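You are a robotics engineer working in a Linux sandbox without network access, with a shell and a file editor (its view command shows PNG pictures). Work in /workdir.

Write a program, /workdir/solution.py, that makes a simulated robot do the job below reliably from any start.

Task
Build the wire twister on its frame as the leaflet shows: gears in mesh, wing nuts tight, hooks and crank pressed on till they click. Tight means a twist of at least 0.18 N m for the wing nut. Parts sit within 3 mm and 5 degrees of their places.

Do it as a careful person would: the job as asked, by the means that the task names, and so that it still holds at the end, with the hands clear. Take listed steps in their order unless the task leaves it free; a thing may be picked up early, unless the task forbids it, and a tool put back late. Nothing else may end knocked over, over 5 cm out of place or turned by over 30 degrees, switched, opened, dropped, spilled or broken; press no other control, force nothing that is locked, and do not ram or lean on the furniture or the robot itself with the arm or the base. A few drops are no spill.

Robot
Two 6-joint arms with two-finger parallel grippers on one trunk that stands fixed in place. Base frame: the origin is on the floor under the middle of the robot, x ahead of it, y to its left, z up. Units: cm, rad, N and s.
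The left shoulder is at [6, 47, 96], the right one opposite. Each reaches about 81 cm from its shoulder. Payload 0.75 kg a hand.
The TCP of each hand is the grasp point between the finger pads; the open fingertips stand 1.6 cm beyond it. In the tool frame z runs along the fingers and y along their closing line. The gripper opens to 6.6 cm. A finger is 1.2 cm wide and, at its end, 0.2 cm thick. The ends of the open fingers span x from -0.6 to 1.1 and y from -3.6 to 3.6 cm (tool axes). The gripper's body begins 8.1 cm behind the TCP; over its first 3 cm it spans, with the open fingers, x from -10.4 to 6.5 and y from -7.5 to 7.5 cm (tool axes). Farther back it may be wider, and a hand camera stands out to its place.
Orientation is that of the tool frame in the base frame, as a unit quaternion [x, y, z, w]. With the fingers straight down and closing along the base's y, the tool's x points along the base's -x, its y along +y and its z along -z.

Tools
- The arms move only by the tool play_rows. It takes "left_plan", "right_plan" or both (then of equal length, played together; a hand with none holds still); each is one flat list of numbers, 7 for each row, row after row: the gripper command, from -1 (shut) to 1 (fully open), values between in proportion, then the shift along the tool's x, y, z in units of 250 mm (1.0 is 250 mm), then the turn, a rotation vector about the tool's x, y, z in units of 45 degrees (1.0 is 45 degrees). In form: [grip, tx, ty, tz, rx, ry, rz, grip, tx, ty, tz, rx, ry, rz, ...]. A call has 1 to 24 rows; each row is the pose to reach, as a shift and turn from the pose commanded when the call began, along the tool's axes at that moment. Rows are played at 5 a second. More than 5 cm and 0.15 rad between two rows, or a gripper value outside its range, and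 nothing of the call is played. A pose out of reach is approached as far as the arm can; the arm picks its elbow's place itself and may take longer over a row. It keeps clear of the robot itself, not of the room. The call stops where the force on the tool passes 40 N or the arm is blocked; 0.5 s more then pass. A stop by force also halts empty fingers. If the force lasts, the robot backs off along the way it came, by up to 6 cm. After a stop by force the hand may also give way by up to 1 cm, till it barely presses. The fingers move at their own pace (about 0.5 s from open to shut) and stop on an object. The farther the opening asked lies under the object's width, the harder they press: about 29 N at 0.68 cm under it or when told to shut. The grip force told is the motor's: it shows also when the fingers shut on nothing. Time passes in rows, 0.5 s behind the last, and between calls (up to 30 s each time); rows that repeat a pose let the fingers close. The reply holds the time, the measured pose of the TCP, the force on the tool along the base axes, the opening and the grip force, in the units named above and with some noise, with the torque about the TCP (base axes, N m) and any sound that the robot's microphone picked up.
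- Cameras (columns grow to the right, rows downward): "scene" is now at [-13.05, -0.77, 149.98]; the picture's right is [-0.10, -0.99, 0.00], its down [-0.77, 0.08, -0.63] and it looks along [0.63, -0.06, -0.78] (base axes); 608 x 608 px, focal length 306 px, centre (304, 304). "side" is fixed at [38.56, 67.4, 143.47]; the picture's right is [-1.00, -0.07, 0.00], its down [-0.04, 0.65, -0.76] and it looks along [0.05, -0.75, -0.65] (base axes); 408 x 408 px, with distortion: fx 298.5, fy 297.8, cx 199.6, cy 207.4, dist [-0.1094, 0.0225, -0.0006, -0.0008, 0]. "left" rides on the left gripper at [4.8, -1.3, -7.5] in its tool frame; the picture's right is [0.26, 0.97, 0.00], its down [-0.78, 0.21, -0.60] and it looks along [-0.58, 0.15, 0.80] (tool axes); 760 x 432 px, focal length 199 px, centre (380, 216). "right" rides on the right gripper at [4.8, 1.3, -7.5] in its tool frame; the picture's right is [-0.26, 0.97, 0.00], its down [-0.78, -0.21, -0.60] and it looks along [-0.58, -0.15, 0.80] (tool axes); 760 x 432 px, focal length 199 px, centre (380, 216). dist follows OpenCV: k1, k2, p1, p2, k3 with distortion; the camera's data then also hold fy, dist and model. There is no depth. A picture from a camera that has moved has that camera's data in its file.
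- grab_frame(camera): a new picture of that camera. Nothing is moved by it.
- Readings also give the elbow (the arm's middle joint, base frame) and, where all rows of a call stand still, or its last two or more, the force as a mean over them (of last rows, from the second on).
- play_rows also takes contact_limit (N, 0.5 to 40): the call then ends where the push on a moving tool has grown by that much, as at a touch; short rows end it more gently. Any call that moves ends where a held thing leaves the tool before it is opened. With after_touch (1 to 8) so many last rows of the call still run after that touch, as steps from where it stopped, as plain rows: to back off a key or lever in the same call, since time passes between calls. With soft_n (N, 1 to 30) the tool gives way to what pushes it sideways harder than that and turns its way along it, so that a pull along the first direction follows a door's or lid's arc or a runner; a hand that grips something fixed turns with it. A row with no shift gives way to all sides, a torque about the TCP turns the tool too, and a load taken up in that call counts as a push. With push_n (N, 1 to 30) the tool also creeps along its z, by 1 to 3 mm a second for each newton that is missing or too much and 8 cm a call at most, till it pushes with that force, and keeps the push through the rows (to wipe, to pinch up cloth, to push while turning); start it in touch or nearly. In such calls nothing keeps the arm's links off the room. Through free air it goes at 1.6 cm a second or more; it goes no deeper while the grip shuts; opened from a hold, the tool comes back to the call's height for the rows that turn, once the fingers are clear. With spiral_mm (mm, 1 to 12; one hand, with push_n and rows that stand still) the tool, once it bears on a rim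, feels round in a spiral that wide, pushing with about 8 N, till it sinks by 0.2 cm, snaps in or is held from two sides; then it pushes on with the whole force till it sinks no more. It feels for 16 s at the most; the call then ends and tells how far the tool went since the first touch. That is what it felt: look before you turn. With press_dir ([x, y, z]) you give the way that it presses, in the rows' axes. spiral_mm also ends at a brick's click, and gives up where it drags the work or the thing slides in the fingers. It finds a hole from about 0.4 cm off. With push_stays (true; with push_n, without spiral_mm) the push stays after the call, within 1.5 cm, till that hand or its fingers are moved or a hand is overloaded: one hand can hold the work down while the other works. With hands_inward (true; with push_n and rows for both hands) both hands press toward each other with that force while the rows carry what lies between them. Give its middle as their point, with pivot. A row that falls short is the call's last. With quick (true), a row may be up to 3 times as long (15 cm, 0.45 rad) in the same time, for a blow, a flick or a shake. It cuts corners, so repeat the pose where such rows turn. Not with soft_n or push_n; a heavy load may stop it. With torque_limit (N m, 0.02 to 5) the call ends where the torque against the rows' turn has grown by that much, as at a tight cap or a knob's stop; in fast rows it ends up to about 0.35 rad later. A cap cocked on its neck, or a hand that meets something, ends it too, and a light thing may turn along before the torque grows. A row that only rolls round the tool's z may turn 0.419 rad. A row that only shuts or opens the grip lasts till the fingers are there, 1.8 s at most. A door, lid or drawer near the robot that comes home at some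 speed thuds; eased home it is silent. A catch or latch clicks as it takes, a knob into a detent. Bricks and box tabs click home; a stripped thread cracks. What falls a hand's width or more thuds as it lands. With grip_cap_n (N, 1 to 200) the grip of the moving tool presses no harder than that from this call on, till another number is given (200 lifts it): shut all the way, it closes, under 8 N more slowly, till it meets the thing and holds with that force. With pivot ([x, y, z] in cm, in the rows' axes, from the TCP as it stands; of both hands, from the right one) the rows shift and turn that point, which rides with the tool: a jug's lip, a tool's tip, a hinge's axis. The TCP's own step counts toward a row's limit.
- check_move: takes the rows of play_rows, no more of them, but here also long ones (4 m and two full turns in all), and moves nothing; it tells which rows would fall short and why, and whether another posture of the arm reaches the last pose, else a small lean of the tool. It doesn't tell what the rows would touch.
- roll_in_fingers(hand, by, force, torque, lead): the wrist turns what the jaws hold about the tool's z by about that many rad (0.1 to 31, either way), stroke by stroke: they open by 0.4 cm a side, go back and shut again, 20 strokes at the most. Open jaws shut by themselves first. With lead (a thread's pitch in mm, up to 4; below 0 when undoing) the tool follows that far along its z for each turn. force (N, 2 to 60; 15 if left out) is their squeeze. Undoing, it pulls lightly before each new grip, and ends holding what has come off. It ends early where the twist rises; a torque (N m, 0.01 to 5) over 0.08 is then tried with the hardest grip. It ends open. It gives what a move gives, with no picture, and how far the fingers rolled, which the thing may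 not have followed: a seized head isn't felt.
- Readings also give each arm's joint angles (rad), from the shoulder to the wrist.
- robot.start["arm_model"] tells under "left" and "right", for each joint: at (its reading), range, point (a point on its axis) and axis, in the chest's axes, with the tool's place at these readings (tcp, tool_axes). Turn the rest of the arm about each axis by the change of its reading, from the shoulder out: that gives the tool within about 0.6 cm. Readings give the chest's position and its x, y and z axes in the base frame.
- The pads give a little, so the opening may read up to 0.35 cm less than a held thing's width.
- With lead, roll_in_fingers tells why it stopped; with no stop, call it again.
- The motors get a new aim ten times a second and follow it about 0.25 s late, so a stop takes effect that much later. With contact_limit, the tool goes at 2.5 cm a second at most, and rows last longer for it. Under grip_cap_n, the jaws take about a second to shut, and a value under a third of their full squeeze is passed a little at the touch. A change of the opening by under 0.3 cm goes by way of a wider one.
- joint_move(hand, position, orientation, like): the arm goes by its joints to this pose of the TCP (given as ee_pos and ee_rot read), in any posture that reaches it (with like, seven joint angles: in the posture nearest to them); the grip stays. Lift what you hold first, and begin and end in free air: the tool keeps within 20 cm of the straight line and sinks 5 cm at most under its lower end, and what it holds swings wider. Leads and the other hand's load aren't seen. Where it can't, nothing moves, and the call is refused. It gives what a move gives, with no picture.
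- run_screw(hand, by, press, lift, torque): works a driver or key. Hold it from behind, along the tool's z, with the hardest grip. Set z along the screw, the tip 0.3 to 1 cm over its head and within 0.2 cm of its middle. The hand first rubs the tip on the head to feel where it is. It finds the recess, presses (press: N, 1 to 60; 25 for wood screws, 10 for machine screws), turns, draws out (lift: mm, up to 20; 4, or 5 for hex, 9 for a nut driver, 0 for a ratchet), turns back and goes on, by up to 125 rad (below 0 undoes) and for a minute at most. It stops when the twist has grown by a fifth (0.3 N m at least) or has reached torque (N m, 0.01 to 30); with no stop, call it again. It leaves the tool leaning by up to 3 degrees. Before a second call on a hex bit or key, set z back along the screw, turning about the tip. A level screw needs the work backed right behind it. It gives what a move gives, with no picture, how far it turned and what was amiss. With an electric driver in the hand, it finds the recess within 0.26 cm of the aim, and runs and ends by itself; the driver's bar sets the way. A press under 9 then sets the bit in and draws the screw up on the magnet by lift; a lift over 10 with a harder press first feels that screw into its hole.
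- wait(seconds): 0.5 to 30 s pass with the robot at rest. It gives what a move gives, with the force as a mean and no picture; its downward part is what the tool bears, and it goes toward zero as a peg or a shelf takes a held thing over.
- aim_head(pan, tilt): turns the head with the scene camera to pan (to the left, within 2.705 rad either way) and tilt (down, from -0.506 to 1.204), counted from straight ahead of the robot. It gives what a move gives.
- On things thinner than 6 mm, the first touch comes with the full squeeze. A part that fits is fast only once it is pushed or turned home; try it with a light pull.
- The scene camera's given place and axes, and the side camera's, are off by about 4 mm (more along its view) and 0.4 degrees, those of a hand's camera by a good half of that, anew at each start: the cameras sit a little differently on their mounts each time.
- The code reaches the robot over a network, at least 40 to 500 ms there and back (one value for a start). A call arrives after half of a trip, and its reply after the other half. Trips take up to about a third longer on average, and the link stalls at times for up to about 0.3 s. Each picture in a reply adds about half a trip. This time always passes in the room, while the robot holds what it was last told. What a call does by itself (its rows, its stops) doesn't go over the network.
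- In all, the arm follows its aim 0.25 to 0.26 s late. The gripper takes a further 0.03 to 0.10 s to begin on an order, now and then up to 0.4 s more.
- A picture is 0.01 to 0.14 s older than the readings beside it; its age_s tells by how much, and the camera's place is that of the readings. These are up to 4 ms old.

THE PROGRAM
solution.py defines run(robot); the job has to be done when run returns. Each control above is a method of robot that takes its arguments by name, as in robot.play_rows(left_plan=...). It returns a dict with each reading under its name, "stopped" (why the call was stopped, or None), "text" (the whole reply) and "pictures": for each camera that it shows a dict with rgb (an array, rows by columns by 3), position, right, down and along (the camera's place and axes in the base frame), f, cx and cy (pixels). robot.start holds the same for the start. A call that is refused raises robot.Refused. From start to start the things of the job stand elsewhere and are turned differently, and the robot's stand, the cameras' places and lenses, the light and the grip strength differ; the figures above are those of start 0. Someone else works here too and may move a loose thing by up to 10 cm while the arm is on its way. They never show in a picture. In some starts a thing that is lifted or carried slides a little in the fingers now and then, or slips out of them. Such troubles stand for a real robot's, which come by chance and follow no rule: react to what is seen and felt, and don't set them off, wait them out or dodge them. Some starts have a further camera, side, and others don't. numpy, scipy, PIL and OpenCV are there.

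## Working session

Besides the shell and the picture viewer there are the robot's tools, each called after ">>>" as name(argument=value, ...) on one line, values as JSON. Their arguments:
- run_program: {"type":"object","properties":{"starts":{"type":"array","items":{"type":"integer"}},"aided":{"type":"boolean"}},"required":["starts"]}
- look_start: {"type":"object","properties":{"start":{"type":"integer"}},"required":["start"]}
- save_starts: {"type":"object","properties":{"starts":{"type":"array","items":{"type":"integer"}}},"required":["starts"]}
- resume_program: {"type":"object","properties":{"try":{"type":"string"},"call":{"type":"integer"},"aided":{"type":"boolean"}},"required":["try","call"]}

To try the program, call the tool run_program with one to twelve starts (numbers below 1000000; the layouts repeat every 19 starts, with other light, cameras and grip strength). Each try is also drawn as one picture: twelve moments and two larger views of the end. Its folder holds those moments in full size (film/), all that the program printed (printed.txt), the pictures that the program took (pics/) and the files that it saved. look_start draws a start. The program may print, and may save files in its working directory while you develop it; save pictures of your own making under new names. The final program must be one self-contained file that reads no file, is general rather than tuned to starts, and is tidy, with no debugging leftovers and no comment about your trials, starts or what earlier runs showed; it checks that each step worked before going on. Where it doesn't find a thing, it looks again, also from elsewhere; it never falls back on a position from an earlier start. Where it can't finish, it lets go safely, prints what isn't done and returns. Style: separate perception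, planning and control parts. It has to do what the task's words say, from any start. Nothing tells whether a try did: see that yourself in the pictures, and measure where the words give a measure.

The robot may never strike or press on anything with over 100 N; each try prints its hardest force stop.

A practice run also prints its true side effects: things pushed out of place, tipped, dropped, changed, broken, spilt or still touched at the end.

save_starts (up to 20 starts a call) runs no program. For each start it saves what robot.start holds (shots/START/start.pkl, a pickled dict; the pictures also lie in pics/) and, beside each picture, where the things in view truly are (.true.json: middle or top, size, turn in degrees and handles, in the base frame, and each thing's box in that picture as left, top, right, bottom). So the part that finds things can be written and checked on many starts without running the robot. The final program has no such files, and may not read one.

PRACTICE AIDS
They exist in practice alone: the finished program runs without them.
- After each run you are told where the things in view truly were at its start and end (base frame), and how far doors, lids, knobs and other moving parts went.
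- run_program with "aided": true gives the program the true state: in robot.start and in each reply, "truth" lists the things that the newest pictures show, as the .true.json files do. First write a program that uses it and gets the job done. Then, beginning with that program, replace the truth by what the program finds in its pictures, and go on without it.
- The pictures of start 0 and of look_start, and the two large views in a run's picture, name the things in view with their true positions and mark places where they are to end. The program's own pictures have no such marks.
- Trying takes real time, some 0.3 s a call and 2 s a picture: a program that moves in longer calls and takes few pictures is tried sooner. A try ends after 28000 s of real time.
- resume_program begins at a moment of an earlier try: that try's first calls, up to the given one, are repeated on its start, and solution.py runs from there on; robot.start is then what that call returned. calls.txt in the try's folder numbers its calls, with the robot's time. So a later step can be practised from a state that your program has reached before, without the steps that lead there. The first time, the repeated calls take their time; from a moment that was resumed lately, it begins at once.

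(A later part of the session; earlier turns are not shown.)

```bash
cd /workdir && ls runs/003_start0 runs/003_start0/pics | head -60; cut -c1-700 runs/003_start0/printed.txt | head -60; head -20 runs/003_start0/calls.txt | cut -c1-200
```

```text
runs/003_start0:
calls.txt
film
film.png
pics
printed.txt
solution.py

runs/003_start0/pics:
000_left.json
000_left.png
000_right.json
000_right.png
000_scene.json
000_scene.png
000_side.json
000_side.png
002_left.json
002_left.png
004_left.json
004_left.png
007_left.json
007_left.png
009_left.json
009_left.png
011_left.json
011_left.png
014_left.json
014_left.png
016_left.json
016_left.png
018_left.json
018_left.png
021_left.json
021_left.png
023_left.json
023_left.png
025_left.json
025_left.png
028_left.json
028_left.png
030_left.json
030_left.png
035_right.json
035_right.png
037_right.json
037_right.png
040_right.json
040_right.png
043_scene.json
043_scene.png
[{'name': 'flanged bush', 'centre': [35.6, 25.4, 75.5], 'size': [2.0, 2.0, 1.8], 'yaw': -86.0, 'tilt': 0, 'foot_top_z': [74.6, 76.4]}, {'name': 'flanged bush', 'centre': [36.0, 20.4, 75.5], 'size': [2.0, 2.0, 1.8], 'yaw': -86.0, 'tilt': 0, 'foot_top_z': [74.6, 76.4]}, {'name': 'flanged bush', 'centre': [36.4, 15.5, 75.5], 'size': [2.0, 2.0, 1.8], 'yaw': -86.0, 'tilt': 0, 'foot_top_z': [74.6, 76.4]}, {'name': 'flanged bush', 'centre': [36.7, 10.5, 75.5], 'size': [2.0, 2.0, 1.8], 'yaw': -86.0, 'tilt': 0, 'foot_top_z': [74.6, 76.4]}, {'name': 'flanged bush', 'centre': [37.1, 5.5, 75.5], 'size': [2.0, 2.0, 1.8], 'yaw': -86.0, 'tilt': 0, 'foot_top_z': [74.6, 76.4]}, {'name': 'large gear', 'centre
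left cmd [ 45.  20. 100.] err [-0.14  0.    0.24] [-0.46  0.46  0.11] None [] 1.33
time: 2.7
left_ee_pos: [44.86, 20.0, 100.24]
left_ee_rot: [-0.001, 1.0, -0.004, -0.004]
left_ft_force: [-4.3, 2.6, 0.8]
left_mean force: [-6.21, 4.63, -1.43]
left_moment: [0.19, 0.13, 0.03]
left_opening: 6.59
left_grip_force: 0.1
left_joint angles: [0.602, 0.408, 0.0, 1.194, 0.012, 1.541, 0.602]
left_elbow: [20.03, 37.34, 121.4]
right_ee_pos: [29.33, -74.67, 101.69]
right_ee_rot: [0.001, 1.0, 0.011, -0.011]
right_ft_force: [-2.1, 2.4, -2.3]
right_mean force: [-2.48, 3.24, -1.96]
right_moment: [-0.2, -0.17, 0.0]
right_opening: 6.6
right_grip_force: 0.0
right_joint angles: [-0.869, 0.038, 0.0, 1.669, -0.003, 1.466, -0.867]
right_elbow: [10.5, -52.49, 125.61]
left joints allow a turn about the tool's z of: [3.665, -2.443]
chest position: [-0.01, -0.02, 96.01]
chest axes: [[1.0, 0.0, 0.0], [0.0, 1.0, 0.0], [0.0, 0.0, 1.0]]
head pan, tilt: [-0.101, 0.89]
{'stopped': None, 'time': 2.7, 'left_ee_pos': [44.86, 20.0, 100.24], 'left_ee_rot': [-0.001, 1.0, -0.004, -0.004], 'left_ft_force': [-4.3, 2.6, 0.8], 'left_mean force': [-6.21, 4.63, -1.43], 'left_moment': [0.19, 0.13, 0.03], 'left_opening': 6.59, 'left_grip_force': 0.1, 'left_joint angles': [0.602, 0.408, 0.0, 1.194, 0.012, 1.541, 0.602], 'left_elbow': [20.03, 37.34, 121.4], 'right_ee_pos': [29.33, -74.67, 101.69], 'right_ee_rot': [0.001, 1.0, 0.011, -0.011], 'right_ft_force': [-2.1, 2.4, -2.3], 'right_mean force': [-2.48, 3.24, -1.96], 'right_moment': [-0.2, -0.17, 0.0], 'right_opening': 6.6, 'right_grip_force': 0.0, 'right_joint angles': [-0.869, 0.038, 0.0, 1.669, -0.003, 1.466, -0.867],
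taken
left cmd [70. 16. 97.] err [-13.55   1.94   1.37] [-0.36  9.04  0.07] None [] 1.47
1.0893797874450684
left cmd [66. 16. 89.] err [-14.61   1.94   0.98] [ 0.24  9.61 -0.08] None [] 1.52
1.1521363258361816
left cmd [70.  6. 97.] err [-15.7    6.52  -2.1 ] [-0.23  8.93 -0.03] None [] 1.11
1.0894496440887451
left cmd [66.  6. 89.] err [-16.88   6.43  -2.43] [ 0.36  9.5  -0.07] None [] 1.33
1.0511577129364014
left cmd [70. -4. 97.] err [-18.39  11.64  -5.75] [0.   8.93 0.  ] None [] 1.1
1.1846139430999756
left cmd [66. -4. 89.] err [-19.54  11.7   -6.08] [ 0.7   9.38 -0.02] None [] 1.33
1.0563294887542725
left cmd [55.  0. 90.] err [-19.06  11.47  -4.4 ] [0.46 8.26 0.23] None [] 1.29
left cmd [55. -3. 84.] err [-19.86  11.58  -3.33] [ 0.    7.8  -0.11] None [] 0.7
left cmd [55. 15. 90.] err [-18.83  11.27  -3.97] [-0.46  8.26  0.23] None [] 0.95
left cmd [58. 15. 82.] err [-20.36  11.59  -3.66] [-0.46  8.02  0.  ] None [] 0.67
left cmd [45. 25. 82.] err [-20.09  11.19  -2.29] [-0.46  8.02 -0.11] None [] 1.12
left cmd [35. 15. 81.] err [-15.92  15.27  -0.86] [-0.23  7.8  -0.11] None [] 0.65
left cmd [ 35.  35. 100.] err [-13.92  15.25  -1.79] [-1.38  8.15  0.  ] None [] 1.18
right cmd [ 40. -35. 100.] err [-0.23 -0.37 -0.29] [-0.8   0.34  0.23] None [] 1.45
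right cmd [ 55. -28.  88.] err [ 0.   -0.46 -0.57] [-0.92  0.34  0.11] None [] 1.07
right cmd [ 42. -21.  82.] err [-0.17 -0.63 -1.17] [-1.72  1.15  0.23] None [] 0.99
right cmd [ 46. -38.  83.] err [-0.28 -0.28 -0.69] [-1.03  1.15 -0.23] None [] 0.97
right cmd [ 35. -55. 100.] err [-0.06  0.06 -0.47] [-0.23  1.26  0.11] None [] 1.18
time: 45.6
left_ee_pos: [21.19, 50.31, 98.42]
left_ee_rot: [-0.001, 0.998, -0.011, -0.068]
left_ft_force: [0.8, 0.0, -1.9]
left_moment: [-0.07, -0.08, 0.04]
left_opening: 6.59
left_grip_force: 0.1
left_joint angles: [-0.208, -0.564, 0.0, 2.347, -0.005, 1.497, -0.206]
left_elbow: [-4.86, 44.56, 124.38]
1 2.7 s play_rows
2 2.8 s grab_frame
3 4.7 s play_rows
4 4.8 s grab_frame
5 6.8 s play_rows
6 7.0 s grab_frame
7 8.4 s play_rows
8 8.5 s grab_frame
9 10.5 s play_rows
10 10.6 s grab_frame
11 12.0 s play_rows
12 12.2 s grab_frame
13 14.0 s play_rows
14 14.1 s grab_frame
15 16.1 s play_rows
16 16.2 s grab_frame
17 17.9 s play_rows
18 18.1 s grab_frame
19 20.6 s play_rows
20 20.8 s grab_frame
```

View /workdir/runs/003_start0/film.png

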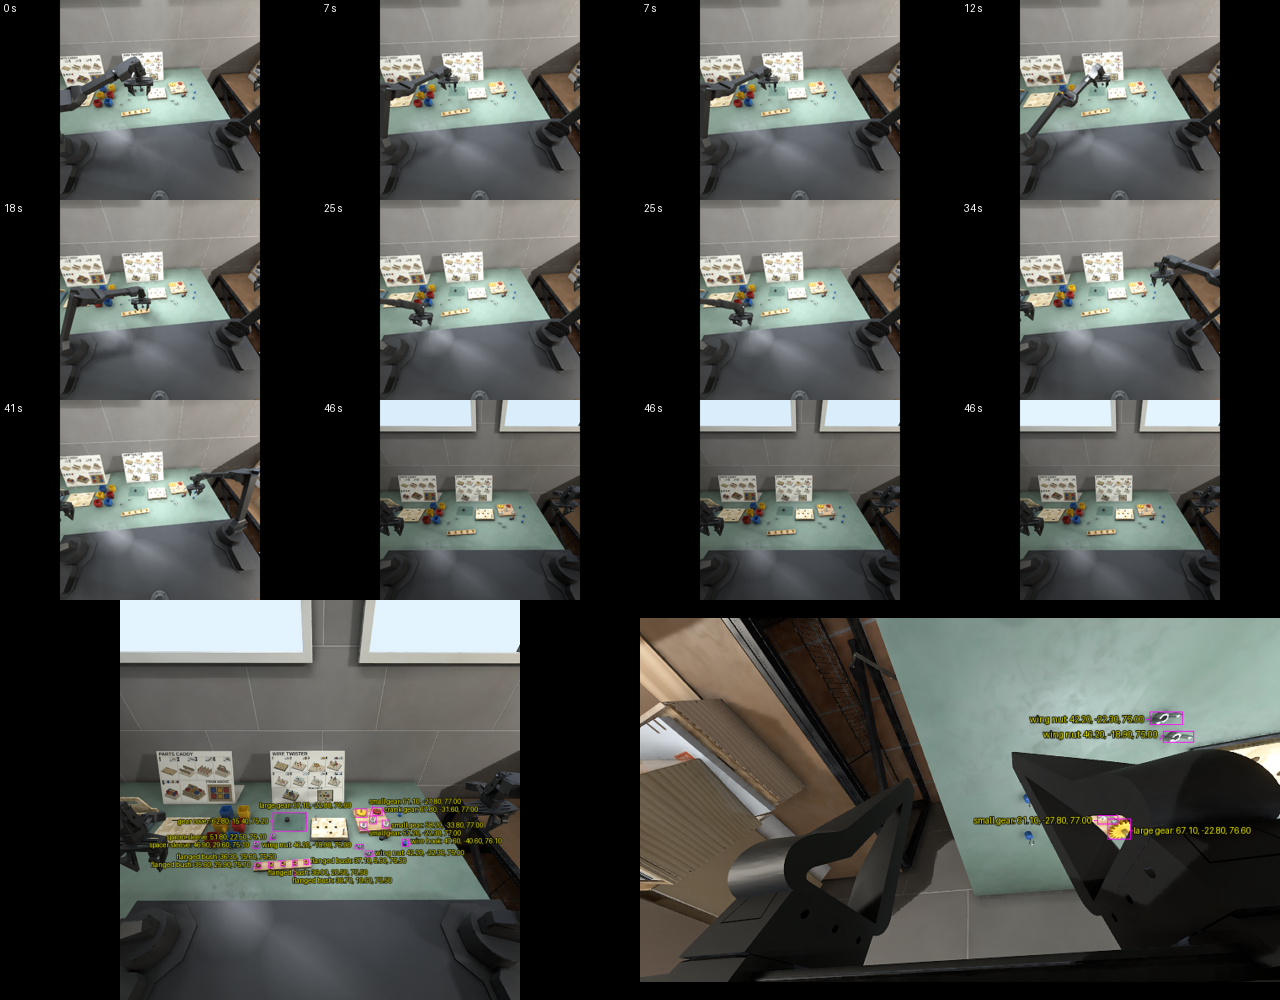

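```bash
cd /workdir && cat > /tmp/k.py <<'E'
import pickle, numpy as np, json,glob
from scipy.spatial.transform import Rotation as Rot
np.set_printoptions(precision=3,suppress=True)
for i in (0,1,5,9):
  s=pickle.load(open(f'shots/{i}/start.pkl','rb'))
  for side in ('left','right'):
    m=s['arm_model'][side]
    P=np.array(m['point']);A=np.array(m['axis']);tcp=np.array(m['tcp']);T=np.array(m['tool_axes']).T
    P=P.copy();A=A.copy()
    for j in range(7):
        if np.linalg.norm(A[j])<.5: continue
        R=Rot.from_rotvec(-A[j]/np.linalg.norm(A[j])*m['at'][j]).as_matrix()
        c=P[j].copy()
        P[j+1:]=(P[j+1:]-c)@R.T+c;A[j+1:]=A[j+1:]@R.T;tcp=R@(tcp-c)+c;T=R@T
    print(i,side,s['chest position'],s['chest axes'][0])
    if i==0: print(np.hstack([P,A]),tcp,T,sep='\n')
    else: print(tcp)
for i in range(19):
    s=pickle.load(open(f'shots/{i}/start.pkl','rb'))
    print(i,s['chest position'],s['left_ee_pos'],s['right_ee_pos'],s['head pan, tilt'],[(k,round(p['f']),p['rgb'].shape[:2],'dist' in p) for k,p in s['pictures'].items()], s['pictures']['scene']['position'])
E
python3 /tmp/k.py
python3 -c "
import cv2,numpy as np
d='runs/003_start0/pics/'
ims=[cv2.imread(d+f)[::-1,::-1] for f in ['007_left.png','009_left.png','014_left.png','035_right.png','037_right.png','040_right.png']]
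cv2.imwrite('v/a.png',np.vstack([np.hstack(ims[i:i+2]) for i in (0,2,4)]))"
```

```text
0 left [-0.01, -0.02, 96.01] [1.0, -0.0004, 0.0]
[[ 6.    47.    -4.81   0.     0.    -1.   ]
 [ 6.    47.     0.     0.     1.     0.   ]
 [ 6.    47.     0.     0.     0.     0.   ]
 [11.961 47.002 29.996  0.     1.    -0.   ]
 [11.954 46.998 49.993 -0.    -0.    -1.   ]
 [11.961 47.005 59.995  0.     1.    -0.   ]
 [11.963 47.002 70.466 -0.     0.    -1.   ]]
[11.956 47.001 79.967]
[[ 1.     0.001 -0.001]
 [-0.001  1.    -0.   ]
 [ 0.001  0.     1.   ]]
0 right [-0.01, -0.02, 96.01] [1.0, -0.0004, 0.0]
[[  6.    -47.     -4.8     0.      0.      1.   ]
 [  6.    -47.     -0.     -0.      1.      0.   ]
 [  6.    -47.     -0.      0.      0.      0.   ]
 [ 11.95  -47.001  29.997  -0.      1.     -0.   ]
 [ 11.949 -46.999  49.997  -0.     -0.      1.   ]
 [ 11.947 -46.997  60.004  -0.      1.     -0.   ]
 [ 11.949 -46.999  70.479  -0.     -0.      1.   ]]
[ 11.942 -46.998  79.972]
[[ 1.    -0.001 -0.001]
 [ 0.001  1.    -0.   ]
 [ 0.001 -0.     1.   ]]
1 left [0.0, -0.01, 96.0] [1.0, -0.0004, 0.0]
[11.942 47.003 79.966]
1 right [0.0, -0.01, 96.0] [1.0, -0.0004, 0.0]
[ 11.946 -46.994  79.985]
5 left [-0.0, 0.01, 95.99] [1.0, 0.0, 0.0]
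[11.941 46.999 79.973]
5 right [-0.0, 0.01, 95.99] [1.0, 0.0, 0.0]
[ 11.959 -46.997  79.98 ]
9 left [0.01, -0.01, 96.01] [1.0, -0.0004, 0.0]
[11.938 46.996 79.98 ]
9 right [0.01, -0.01, 96.01] [1.0, -0.0004, 0.0]
[ 11.926 -47.002  79.979]
0 [-0.01, -0.02, 96.01] [28.19, 6.07, 106.5] [29.33, -74.71, 101.67] [-0.101, 0.89] [('scene', 306, (608, 608), False), ('right', 199, (432, 760), False), ('left', 199, (432, 760), False), ('side', 298, (408, 408), True)] [-13.05  -0.77 149.98]
1 [0.0, -0.01, 96.0] [39.54, 12.99, 95.77] [40.14, -26.27, 98.52] [0.052, 1.059] [('scene', 247, (608, 608), False), ('right', 199, (432, 760), False), ('left', 199, (432, 760), False), ('side', 397, (408, 408), True)] [-13.91   0.36 148.49]
2 [0.01, -0.01, 95.98] [33.24, 11.87, 103.99] [34.89, -23.04, 108.58] [-0.073, 0.869] [('scene', 284, (608, 608), False), ('right', 199, (432, 760), False), ('left', 199, (432, 760), False), ('side', 497, (408, 408), True)] [-12.93  -0.56 150.14]
3 [0.0, 0.0, 96.0] [32.64, 13.3, 102.7] [37.95, -17.22, 99.97] [-0.112, 0.953] [('scene', 241, (608, 608), False), ('right', 199, (432, 760), False), ('left', 199, (432, 760), False), ('side', 340, (408, 408), True)] [-13.42  -0.81 149.52]
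4 [0.02, 0.0, 95.99] [33.24, 11.89, 102.35] [31.05, -16.79, 104.55] [-0.147, 0.745] [('scene', 298, (608, 608), False), ('right', 199, (432, 760), False), ('left', 199, (432, 760), False), ('side', 458, (408, 408), True)] [-12.39  -1.22 151.15]
5 [-0.0, 0.01, 95.99] [33.05, 12.17, 105.35] [32.01, -14.81, 101.7] [-0.038, 0.88] [('scene', 281, (608, 608), False), ('right', 199, (432, 760), False), ('left', 199, (432, 760), False), ('side', 497, (408, 408), True)] [-12.96  -0.3  150.07]
6 [0.0, 0.01, 96.0] [27.34, 9.36, 106.22] [32.23, -14.39, 106.48] [-0.11, 0.838] [('scene', 279, (608, 608), False), ('right', 199, (432, 760), False), ('left', 199, (432, 760), False), ('side', 435, (408, 408), True)] [-12.78  -0.87 150.39]
7 [-0.0, 0.01, 96.0] [33.56, 10.93, 100.25] [30.03, -73.88, 97.18] [-0.094, 1.007] [('scene', 235, (608, 608), False), ('right', 199, (432, 760), False), ('left', 199, (432, 760), False), ('side', 497, (408, 408), True)] [-13.74  -0.66 149.13]
8 [-0.01, 0.02, 96.01] [34.06, 9.06, 100.94] [37.35, -18.4, 99.11] [-0.045, 0.911] [('scene', 316, (608, 608), False), ('right', 199, (432, 760), False), ('left', 199, (432, 760), False), ('side', 350, (408, 408), True)] [-13.14  -0.33 149.82]
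9 [0.01, -0.01, 96.01] [33.89, 9.54, 99.28] [36.87, -26.07, 101.2] [-0.028, 1.047] [('scene', 261, (608, 608), False), ('right', 199, (432, 760), False), ('left', 199, (432, 760), False), ('side', 363, (408, 408), True)] [-13.99  -0.18 148.85]
10 [-0.01, -0.0, 96.0] [32.97, 12.65, 103.6] [37.04, -19.13, 100.54] [-0.052, 0.738] [('scene', 316, (608, 608), False), ('right', 199, (432, 760), False), ('left', 199, (432, 760), False), ('side', 386, (408, 408), True)] [-12.28  -0.44 151.21]
11 [0.01, 0.0, 95.99] [27.95, 7.12, 105.3] [46.36, -27.9, 97.95] [-0.054, 0.792] [('scene', 304, (608, 608), False), ('right', 199, (432, 760), False), ('left', 199, (432, 760), False), ('side', 497, (408, 408), True)] [-12.52  -0.45 150.77]
12 [0.01, -0.0, 96.0] [27.56, 8.63, 107.5] [38.64, -27.42, 103.53] [-0.035, 1.044] [('scene', 308, (608, 608), False), ('right', 199, (432, 760), False), ('left', 199, (432, 760), False), ('side', 375, (408, 408), True)] [-13.95  -0.23 148.87]
13 [0.0, 0.02, 96.01] [27.68, 8.36, 105.76] [29.65, -74.63, 107.15] [-0.091, 1.0] [('scene', 299, (608, 608), False), ('right', 199, (432, 760), False), ('left', 199, (432, 760), False), ('side', 338, (408, 408), True)] [-13.7   -0.64 149.17]
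14 [-0.01, 0.0, 95.98] [27.07, 10.02, 107.01] [35.62, -21.79, 105.63] [-0.23, 0.749] [('scene', 230, (608, 608), False), ('right', 199, (432, 760), False), ('left', 199, (432, 760), False), ('side', 376, (408, 408), True)] [-12.54  -1.92 151.12]
15 [0.0, 0.02, 96.0] [33.86, 9.75, 99.67] [39.07, -27.73, 98.15] [-0.103, 0.805] [('scene', 246, (608, 608), False), ('right', 199, (432, 760), False), ('left', 199, (432, 760), False), ('side', 375, (408, 408), True)] [-12.62  -0.83 150.66]
16 [0.01, 0.01, 96.0] [27.26, 9.53, 107.53] [30.11, -74.15, 106.14] [-0.171, 0.967] [('scene', 266, (608, 608), False), ('right', 199, (432, 760), False), ('left', 199, (432, 760), False), ('side', 355, (408, 408), True)] [-13.57  -1.23 149.4 ]
17 [-0.0, -0.01, 95.99] [33.25, 11.79, 100.1] [36.09, -21.02, 102.87] [-0.028, 0.986] [('scene', 257, (608, 608), False), ('right', 199, (432, 760), False), ('left', 199, (432, 760), False), ('side', 469, (408, 408), True)] [-13.59  -0.2  149.27]
18 [0.02, -0.01, 96.01] [33.77, 10.28, 102.25] [37.59, -17.92, 98.55] [-0.115, 0.929] [('scene', 290, (608, 608), False), ('right', 199, (432, 760), False), ('left', 199, (432, 760), False), ('side', 480, (408, 408), True)] [-13.28  -0.86 149.7 ]
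```

View /workdir/v/a.png

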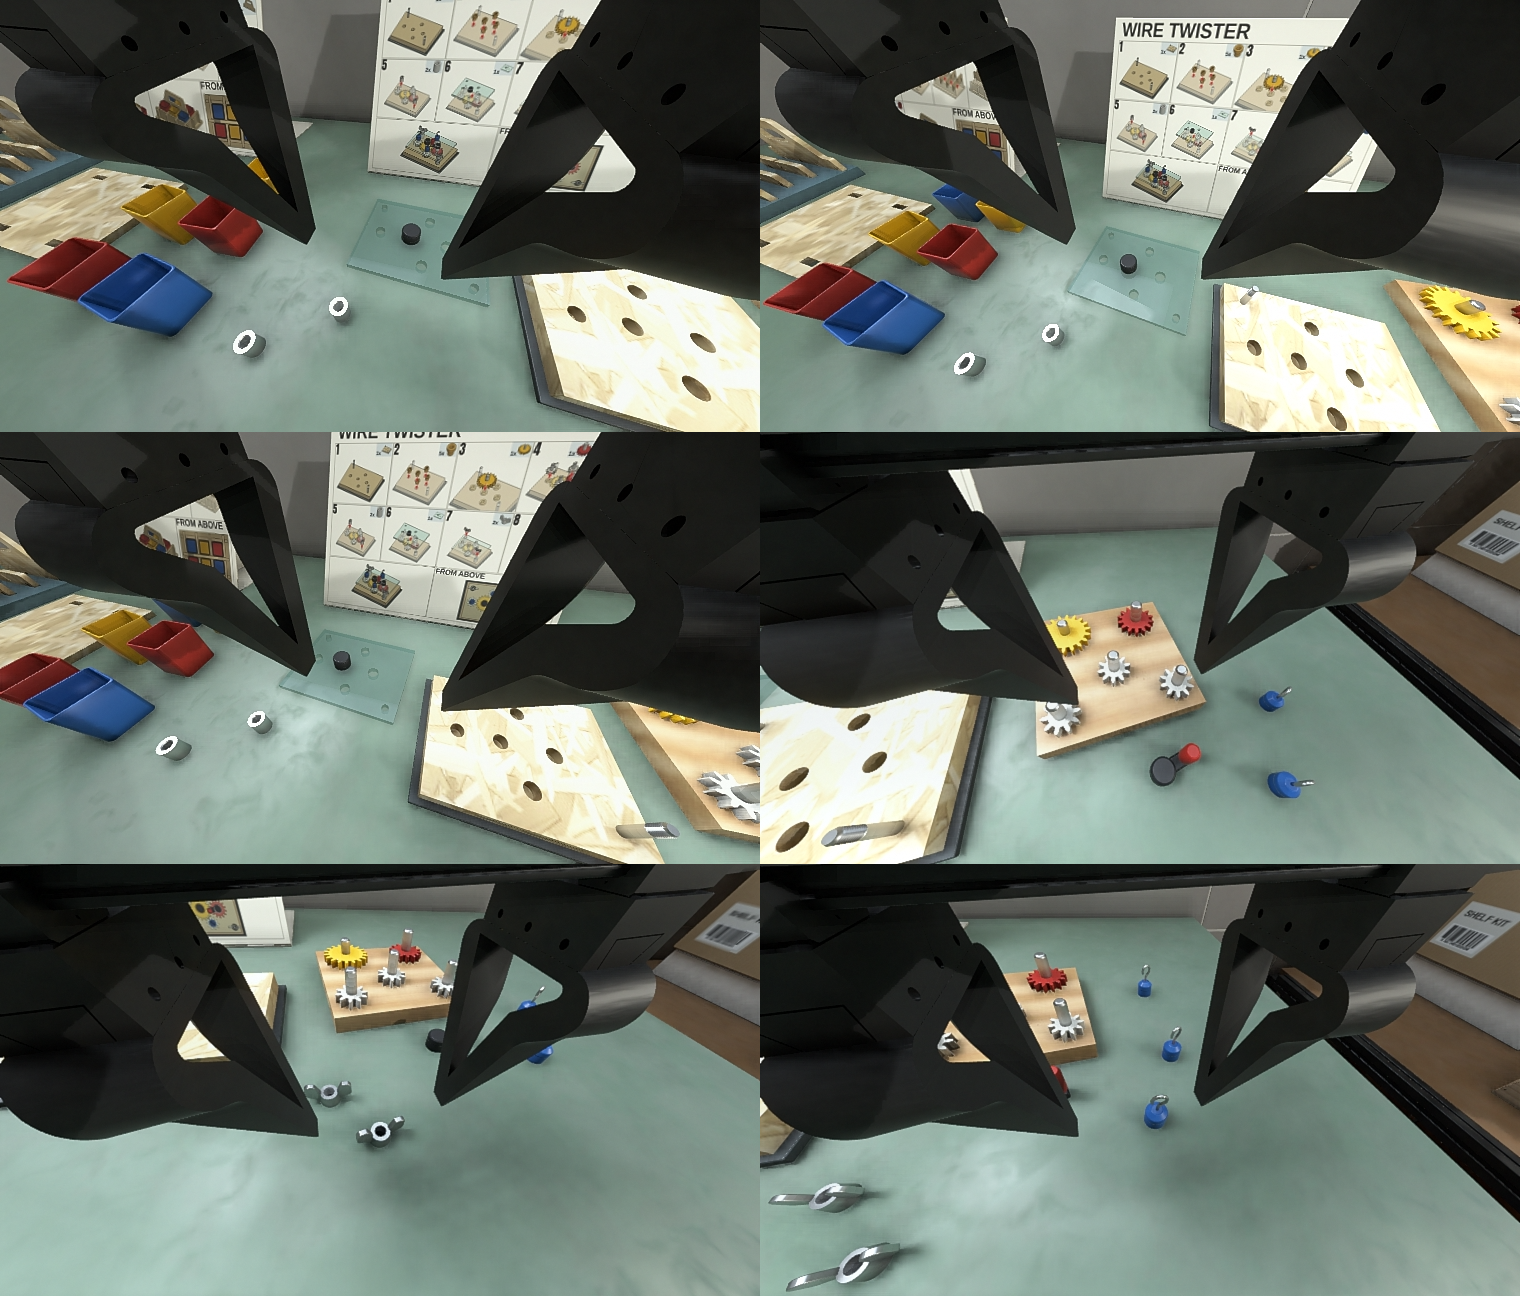

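```bash
cd /workdir
cat > devlib.py <<'E'
import numpy as np, pickle, time, json
from scipy.spatial.transform import Rotation as Rot
np.set_printoptions(precision=2,suppress=True,linewidth=200)
DOWN=np.diag([-1.,1,-1])
def Rz(a): return Rot.from_euler('z',a,degrees=True).as_matrix()
def Ry(a): return Rot.from_euler('y',a,degrees=True).as_matrix()
def Rx(a): return Rot.from_euler('x',a,degrees=True).as_matrix()
SH={'left':np.array([6.,47,96]),'right':np.array([6.,-47,96])}
def wrist_dist(side,p,R): return np.linalg.norm(np.array(p)-19.97*R[:,2]-SH[side])
def radial(side,p,tilt,spin=0):
    az=np.degrees(np.arctan2(p[1]-SH[side][1],p[0]-6))
    return Rz(az)@Ry(-tilt)@DOWN@Rz(spin)
class Arm:
    def __init__(s,robot,side):
        s.r=robot;s.side=side;s.last=robot.start
        s.p,s.R=s.meas(); s.g=1
    def meas(s):
        return np.array(s.last[s.side+'_ee_pos']),Rot.from_quat(s.last[s.side+'_ee_rot']).as_matrix()
    def go(s,p,R=None,step=3,hold=2,**k):
        p=np.array(p,float)
        if R is None: R=s.R
        assert wrist_dist(s.side,p,R)<60.3,(p,wrist_dist(s.side,p,R))
        d=s.R.T@(p-s.p); rv=Rot.from_matrix(s.R.T@R).as_rotvec()
        n=int(max(1,np.ceil(np.linalg.norm(d)/step),np.ceil(np.linalg.norm(rv)/0.13)))
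        if n+hold>24:
            s.go((s.p+p)/2,s.R@Rot.from_rotvec(rv/2).as_matrix(),step,0,**k); return s.go(p,R,step,hold,**k)
        rows=[]
        for i in list(range(1,n+1))+[n]*hold:
            rows+=[s.g]+list(d*i/n/25)+list(rv*i/n/(np.pi/4))
        s.last=s.r.play_rows(**{s.side+'_plan':rows},**k)
        s.p,s.R=p,R
        s.show()
        return s.last
    def show(s):
        mp,mR=s.meas();L=s.last
        extra=[l for l in L['text'].split('\n') if not l.startswith(('left','right','chest','head','time'))]
        print(s.side[0],'cmd',s.p,'err',mp-s.p,np.degrees(Rot.from_matrix(mR@s.R.T).as_rotvec()),'F',L[s.side+'_ft_force'],'op',L[s.side+'_opening'],L[s.side+'_grip_force'],L['stopped'],extra)
    def snap(s):
        return s.r.grab_frame(camera=s.side)
E
cat > prog.py <<'E'
def run(robot):
    L=Arm(robot,'left');R=Arm(robot,'right')
    R.go([40,-40,100],radial('right',[40,-40],20))
    def lookat(A,p,t):
        z=np.array(t,float)-p; z/=np.linalg.norm(z)
        y=np.cross([0,0,1],z);y/=np.linalg.norm(y)
        Rm=np.column_stack([np.cross(y,z),y,z])@Ry(12)
        A.go(p,Rm);A.snap()
    L.go([50,25,100],radial('left',[50,25],45))
    lookat(L,[76,25,97],[88,21,94])
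    lookat(L,[75,15,96],[88,10,94])
    lookat(L,[74,24,88],[84,21,86])
    lookat(L,[74,14,88],[84,10,86])
    lookat(L,[70,20,84],[80,16,79])
    L.go([50,25,100],radial('left',[50,25],45))
    L.go([35,45,100],DOWN)
    R.go([55,-20,100],radial('right',[55,-20],50))
    lookat(R,[75,-13,96],[88,-8,94])
    lookat(R,[72,-5,96],[88,2,94])
    lookat(R,[74,-12,88],[84,-8,86])
    lookat(R,[72,-4,88],[84,2,86])
    lookat(R,[70,-8,85],[80,-3,79])
    R.go([55,-10,92],radial('right',[55,-10],25));R.snap()
    R.go([55,-5,85],radial('right',[55,-5],25));R.snap()
    R.go([58,-2,84],radial('right',[58,-2],30));R.snap()
    R.go([50,-12,83],radial('right',[50,-12],50));R.snap()
    R.go([55,-20,90],radial('right',[55,-20],20))
    R.go([60,-28,84],radial('right',[60,-28],10));R.snap()
    R.go([66,-27,84],radial('right',[66,-27],20));R.snap()
    R.go([50,-35,83],radial('right',[50,-35],50));R.snap()
E
cat devlib.py prog.py > solution.py
```

```text
(no output)
```

>>> run_program(starts=[0])

```text
start 0: the program ran to its end; ended at 54 s after 40 calls; force stops 0; side effects: none; picture: runs/004_start0/film.png
truly, at the start (base frame, cm): flanged bush middle [35.6, 25.4, 75.5], turned -86.0 degrees; flanged bush middle [36.0, 20.4, 75.5], turned -86.0 degrees; flanged bush middle [36.4, 15.5, 75.5], turned -86.0 degrees; flanged bush middle [36.7, 10.5, 75.5], turned -86.0 degrees; flanged bush middle [37.1, 5.5, 75.5], turned -86.0 degrees; large gear middle [67.1, -22.8, 76.6], turned -85.0 degrees; small gear middle [57.2, -22.3, 77.0], turned -85.0 degrees; small gear middle [61.1, -27.8, 77.0], turned -85.0 degrees; small gear middle [58.2, -33.8, 77.0], turned -85.0 degrees; crank gear middle [67.8, -31.6, 77.0], turned -85.0 degrees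; spacer sleeve middle [46.9, 29.6, 75.1], turned -109.0 degrees; spacer sleeve middle [51.8, 22.5, 75.1], turned -58.0 degrees; gear cover middle [62.8, 15.4, 75.2], turned -93.0 degrees; wing nut middle [42.2, -22.3, 75.0], turned -79.0 degrees; wing nut middle [46.2, -18.9, 75.0], turned -93.0 degrees; wire hook middle [47.6, -40.6, 76.1], turned -94.0 degrees
truly, at the end (base frame, cm): flanged bush middle [35.6, 25.4, 75.5], turned -86.0 degrees; flanged bush middle [36.0, 20.4, 75.5], turned -86.0 degrees; flanged bush middle [36.4, 15.5, 75.5], turned -86.0 degrees; flanged bush middle [36.7, 10.5, 75.5], turned -86.0 degrees; flanged bush middle [37.1, 5.5, 75.5], turned -86.0 degrees; large gear middle [67.1, -22.8, 76.6], turned -85.0 degrees; small gear middle [57.2, -22.3, 77.0], turned -85.0 degrees; small gear middle [61.1, -27.8, 77.0], turned -85.0 degrees; small gear middle [58.2, -33.8, 77.0], turned -85.0 degrees; crank gear middle [67.8, -31.6, 77.0], turned -85.0 degrees; spacer sleeve middle [46.9, 29.6, 75.1], turned -109.0 degrees; spacer sleeve middle [51.8, 22.5, 75.1], turned -58.0 degrees; gear cover middle [62.8, 15.4, 75.2], turned -93.0 degrees; wing nut middle [42.2, -22.3, 75.0], turned -79.0 degrees; wing nut middle [46.2, -18.9, 75.0], turned -93.0 degrees; wire hook middle [47.6, -40.6, 76.1], turned -94.0 degrees
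r cmd [ 40. -40. 100.] err [-0.27 -0.35 -0.35] [-1.09  0.68  0.07] F [-7.8, -1.3, -1.1] op 6.6 0.0 None []
l cmd [ 50.  25. 100.] err [-0.06  0.14  0.  ] [-0.48  0.46  0.18] F [2.8, -1.5, 1.9] op 6.59 0.0 None []
l cmd [76. 25. 97.] err [-0.27 -0.17 -0.72] [-0.7   1.03 -0.23] F [-16.7, 4.0, 1.3] op 6.59 0.0 None []
l cmd [75. 15. 96.] err [-0.21 -0.3  -0.3 ] [-0.32  0.92  0.19] F [-7.9, 5.9, 3.5] op 6.59 0.1 None []
l cmd [74. 24. 88.] err [-0.18 -0.33 -1.94] [-0.44  2.06  0.34] F [12.5, -1.7, -7.1] op 6.59 0.0 None []
l cmd [74. 14. 88.] err [-0.44 -0.25 -0.22] [-0.7   0.46 -0.07] F [-4.3, 4.8, 7.9] op 6.59 0.1 None []
l cmd [70. 20. 84.] err [-0.44 -0.04 -1.85] [-0.35  1.76  0.2 ] F [14.5, -5.9, -7.3] op 6.59 0.0 None []
l cmd [ 50.  25. 100.] err [ 0.12 -0.06 -0.54] [-0.17  0.87  0.25] F [8.9, -3.7, -1.6] op 6.59 0.0 None []
l cmd [ 35.  45. 100.] err [-0.01 -0.28 -0.3 ] [-1.15  0.23  0.34] F [8.1, -1.3, 0.2] op 6.59 0.0 None []
r cmd [ 55. -20. 100.] err [-0.42 -0.4  -0.98] [-1.73  0.77 -0.15] F [-8.2, -5.3, 0.5] op 6.6 0.0 None []
r cmd [ 75. -13.  96.] err [-0.02 -0.31 -0.97] [-1.55  0.67 -0.1 ] F [-11.3, -8.7, 3.2] op 6.6 0.1 None []
r cmd [72. -5. 96.] err [-0.21 -0.23 -1.21] [-1.6   0.86  0.25] F [-11.2, -12.4, 4.2] op 6.6 0.1 None []
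r cmd [ 74. -12.  88.] err [ 0.12 -0.63 -2.01] [-1.83  0.98 -0.28] F [5.4, 6.0, -6.0] op 6.6 0.1 None []
r cmd [72. -4. 88.] err [-0.23 -1.18 -1.14] [-1.54  0.51 -0.23] F [-7.0, -10.6, 8.2] op 6.6 0.1 None []
r cmd [70. -8. 85.] err [-0.5  -1.29 -3.8 ] [-2.68  2.18 -0.27] F [1.1, 0.4, -6.7] op 6.6 0.0 None []
r cmd [ 55. -10.  92.] err [ 0.3  -0.96 -2.2 ] [-2.15  1.31 -0.5 ] F [14.7, 11.1, -2.0] op 6.6 0.1 None []
r cmd [55. -5. 85.] err [ 0.24 -1.11 -0.81] [-1.54  0.33 -0.39] F [0.1, -0.5, 2.8] op 6.6 0.0 None []
r cmd [58. -2. 84.] err [ 0.18 -1.3  -1.02] [-1.83  0.69 -0.44] F [-15.9, -14.1, 1.6] op 6.6 0.2 None []
r cmd [ 50. -12.  83.] err [-0.16 -1.2  -1.66] [-2.25  1.13 -0.42] F [8.9, 5.9, -6.9] op 6.6 0.1 None []
r cmd [ 55. -20.  90.] err [-0.24 -1.13 -0.48] [-1.39  0.41 -0.4 ] F [-10.2, -6.0, -2.1] op 6.6 0.0 None []
r cmd [ 60. -28.  84.] err [-0.31 -1.23 -0.54] [-1.06  0.51 -0.4 ] F [-14.0, -4.9, -0.2] op 6.6 0.2 None []
r cmd [ 66. -27.  84.] err [-0.58 -1.19 -0.66] [-1.31  1.25 -0.27] F [-15.3, -3.9, 1.4] op 6.6 0.0 None []
r cmd [ 50. -35.  83.] err [ 4.59  1.55 -1.05] [-3.9  10.4   1.03] F [9.3, 2.9, -6.0] op 6.6 0.1 None []
```

```bash
cd /workdir && cat > mont.py <<'E'
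import cv2,numpy as np,sys,glob
def mont(files,out,cols=2,scale=1,crop=None,flip=True,label=True):
    ims=[]
    for f in files:
        im=cv2.imread(f) if isinstance(f,str) else f
        if flip and im.shape[1]==760: im=im[::-1,::-1]
        if crop: im=im[crop[1]:crop[3],crop[0]:crop[2]]
        im=cv2.resize(im,None,fx=scale,fy=scale,interpolation=cv2.INTER_CUBIC if scale>=1 else cv2.INTER_AREA)
        if label and isinstance(f,str): cv2.putText(im,f.split('/')[-1][:-4],(3,14),0,.5,(0,255,255),1)
        ims.append(im)
    h=max(i.shape[0] for i in ims);w=max(i.shape[1] for i in ims)
    ims=[cv2.copyMakeBorder(i,0,h-i.shape[0],0,w-i.shape[1],0) for i in ims]
    while len(ims)%cols: ims.append(np.zeros_like(ims[0]))
    cv2.imwrite(out,np.vstack([np.hstack(ims[i:i+cols]) for i in range(0,len(ims),cols)]))
E
ls runs/004_start0/pics/*.png | tr '\n' ' '; python3 -c "
from mont import *
f=sorted(glob.glob('runs/004_start0/pics/*.png'))[4:]
mont(f[:4]+f[5:9],'v/a.png',2)"
```

```text
runs/004_start0/pics/000_left.png runs/004_start0/pics/000_right.png runs/004_start0/pics/000_scene.png runs/004_start0/pics/000_side.png runs/004_start0/pics/005_left.png runs/004_start0/pics/007_left.png runs/004_start0/pics/010_left.png runs/004_start0/pics/012_left.png runs/004_start0/pics/014_left.png runs/004_start0/pics/021_right.png runs/004_start0/pics/023_right.png runs/004_start0/pics/026_right.png runs/004_start0/pics/028_right.png runs/004_start0/pics/030_right.png runs/004_start0/pics/033_right.png runs/004_start0/pics/035_right.png runs/004_start0/pics/037_right.png runs/004_start0/pics/040_right.png runs/004_start0/pics/043_right.png runs/004_start0/pics/046_right.png runs/004_start0/pics/048_right.png 
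```

View /workdir/v/a.png

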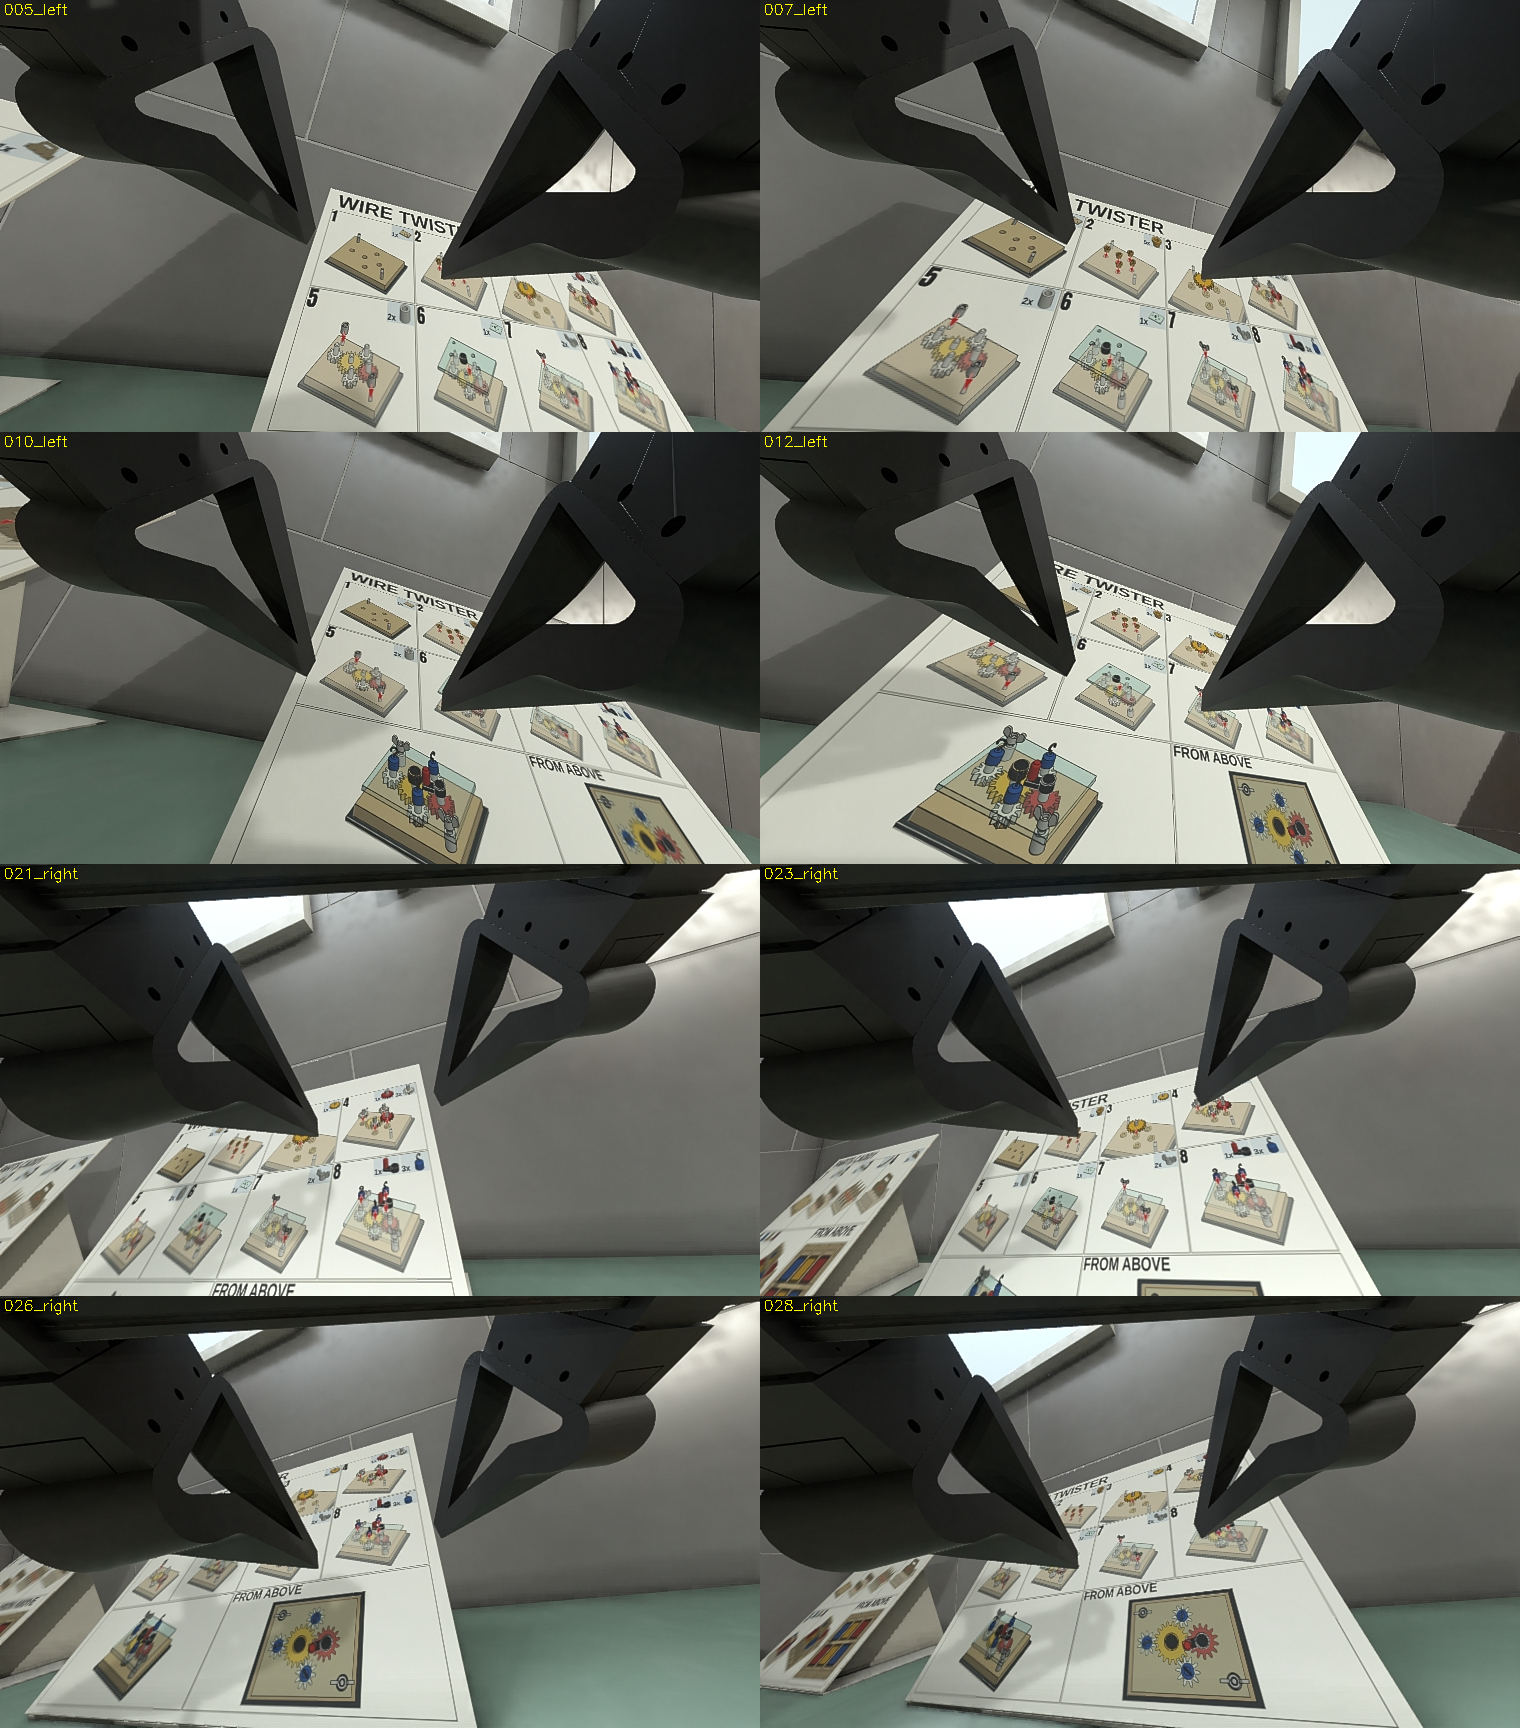

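```bash
cd /workdir && python3 -c "
from mont import *
d='runs/004_start0/pics/'
def c(f,b,s): 
    im=cv2.imread(d+f+'.png')[::-1,::-1][b[1]:b[3],b[0]:b[2]]; return cv2.resize(im,(600,int(600*im.shape[0]/im.shape[1])),interpolation=cv2.INTER_CUBIC)
mont([c('014_left',(200,150,560,432),1),c('030_right',(260,180,560,432),1),c('012_left',(170,280,340,432),1),c('028_right',(350,280,520,420),1),c('023_right',(410,210,540,310),1),c('023_right',(410,275,560,390),1)],'v/a.png',3)
f=sorted(glob.glob('runs/004_start0/pics/*.png'))[4:]
mont(f[10:16],'v/b.png',2)"
```

```text
(no output)
```

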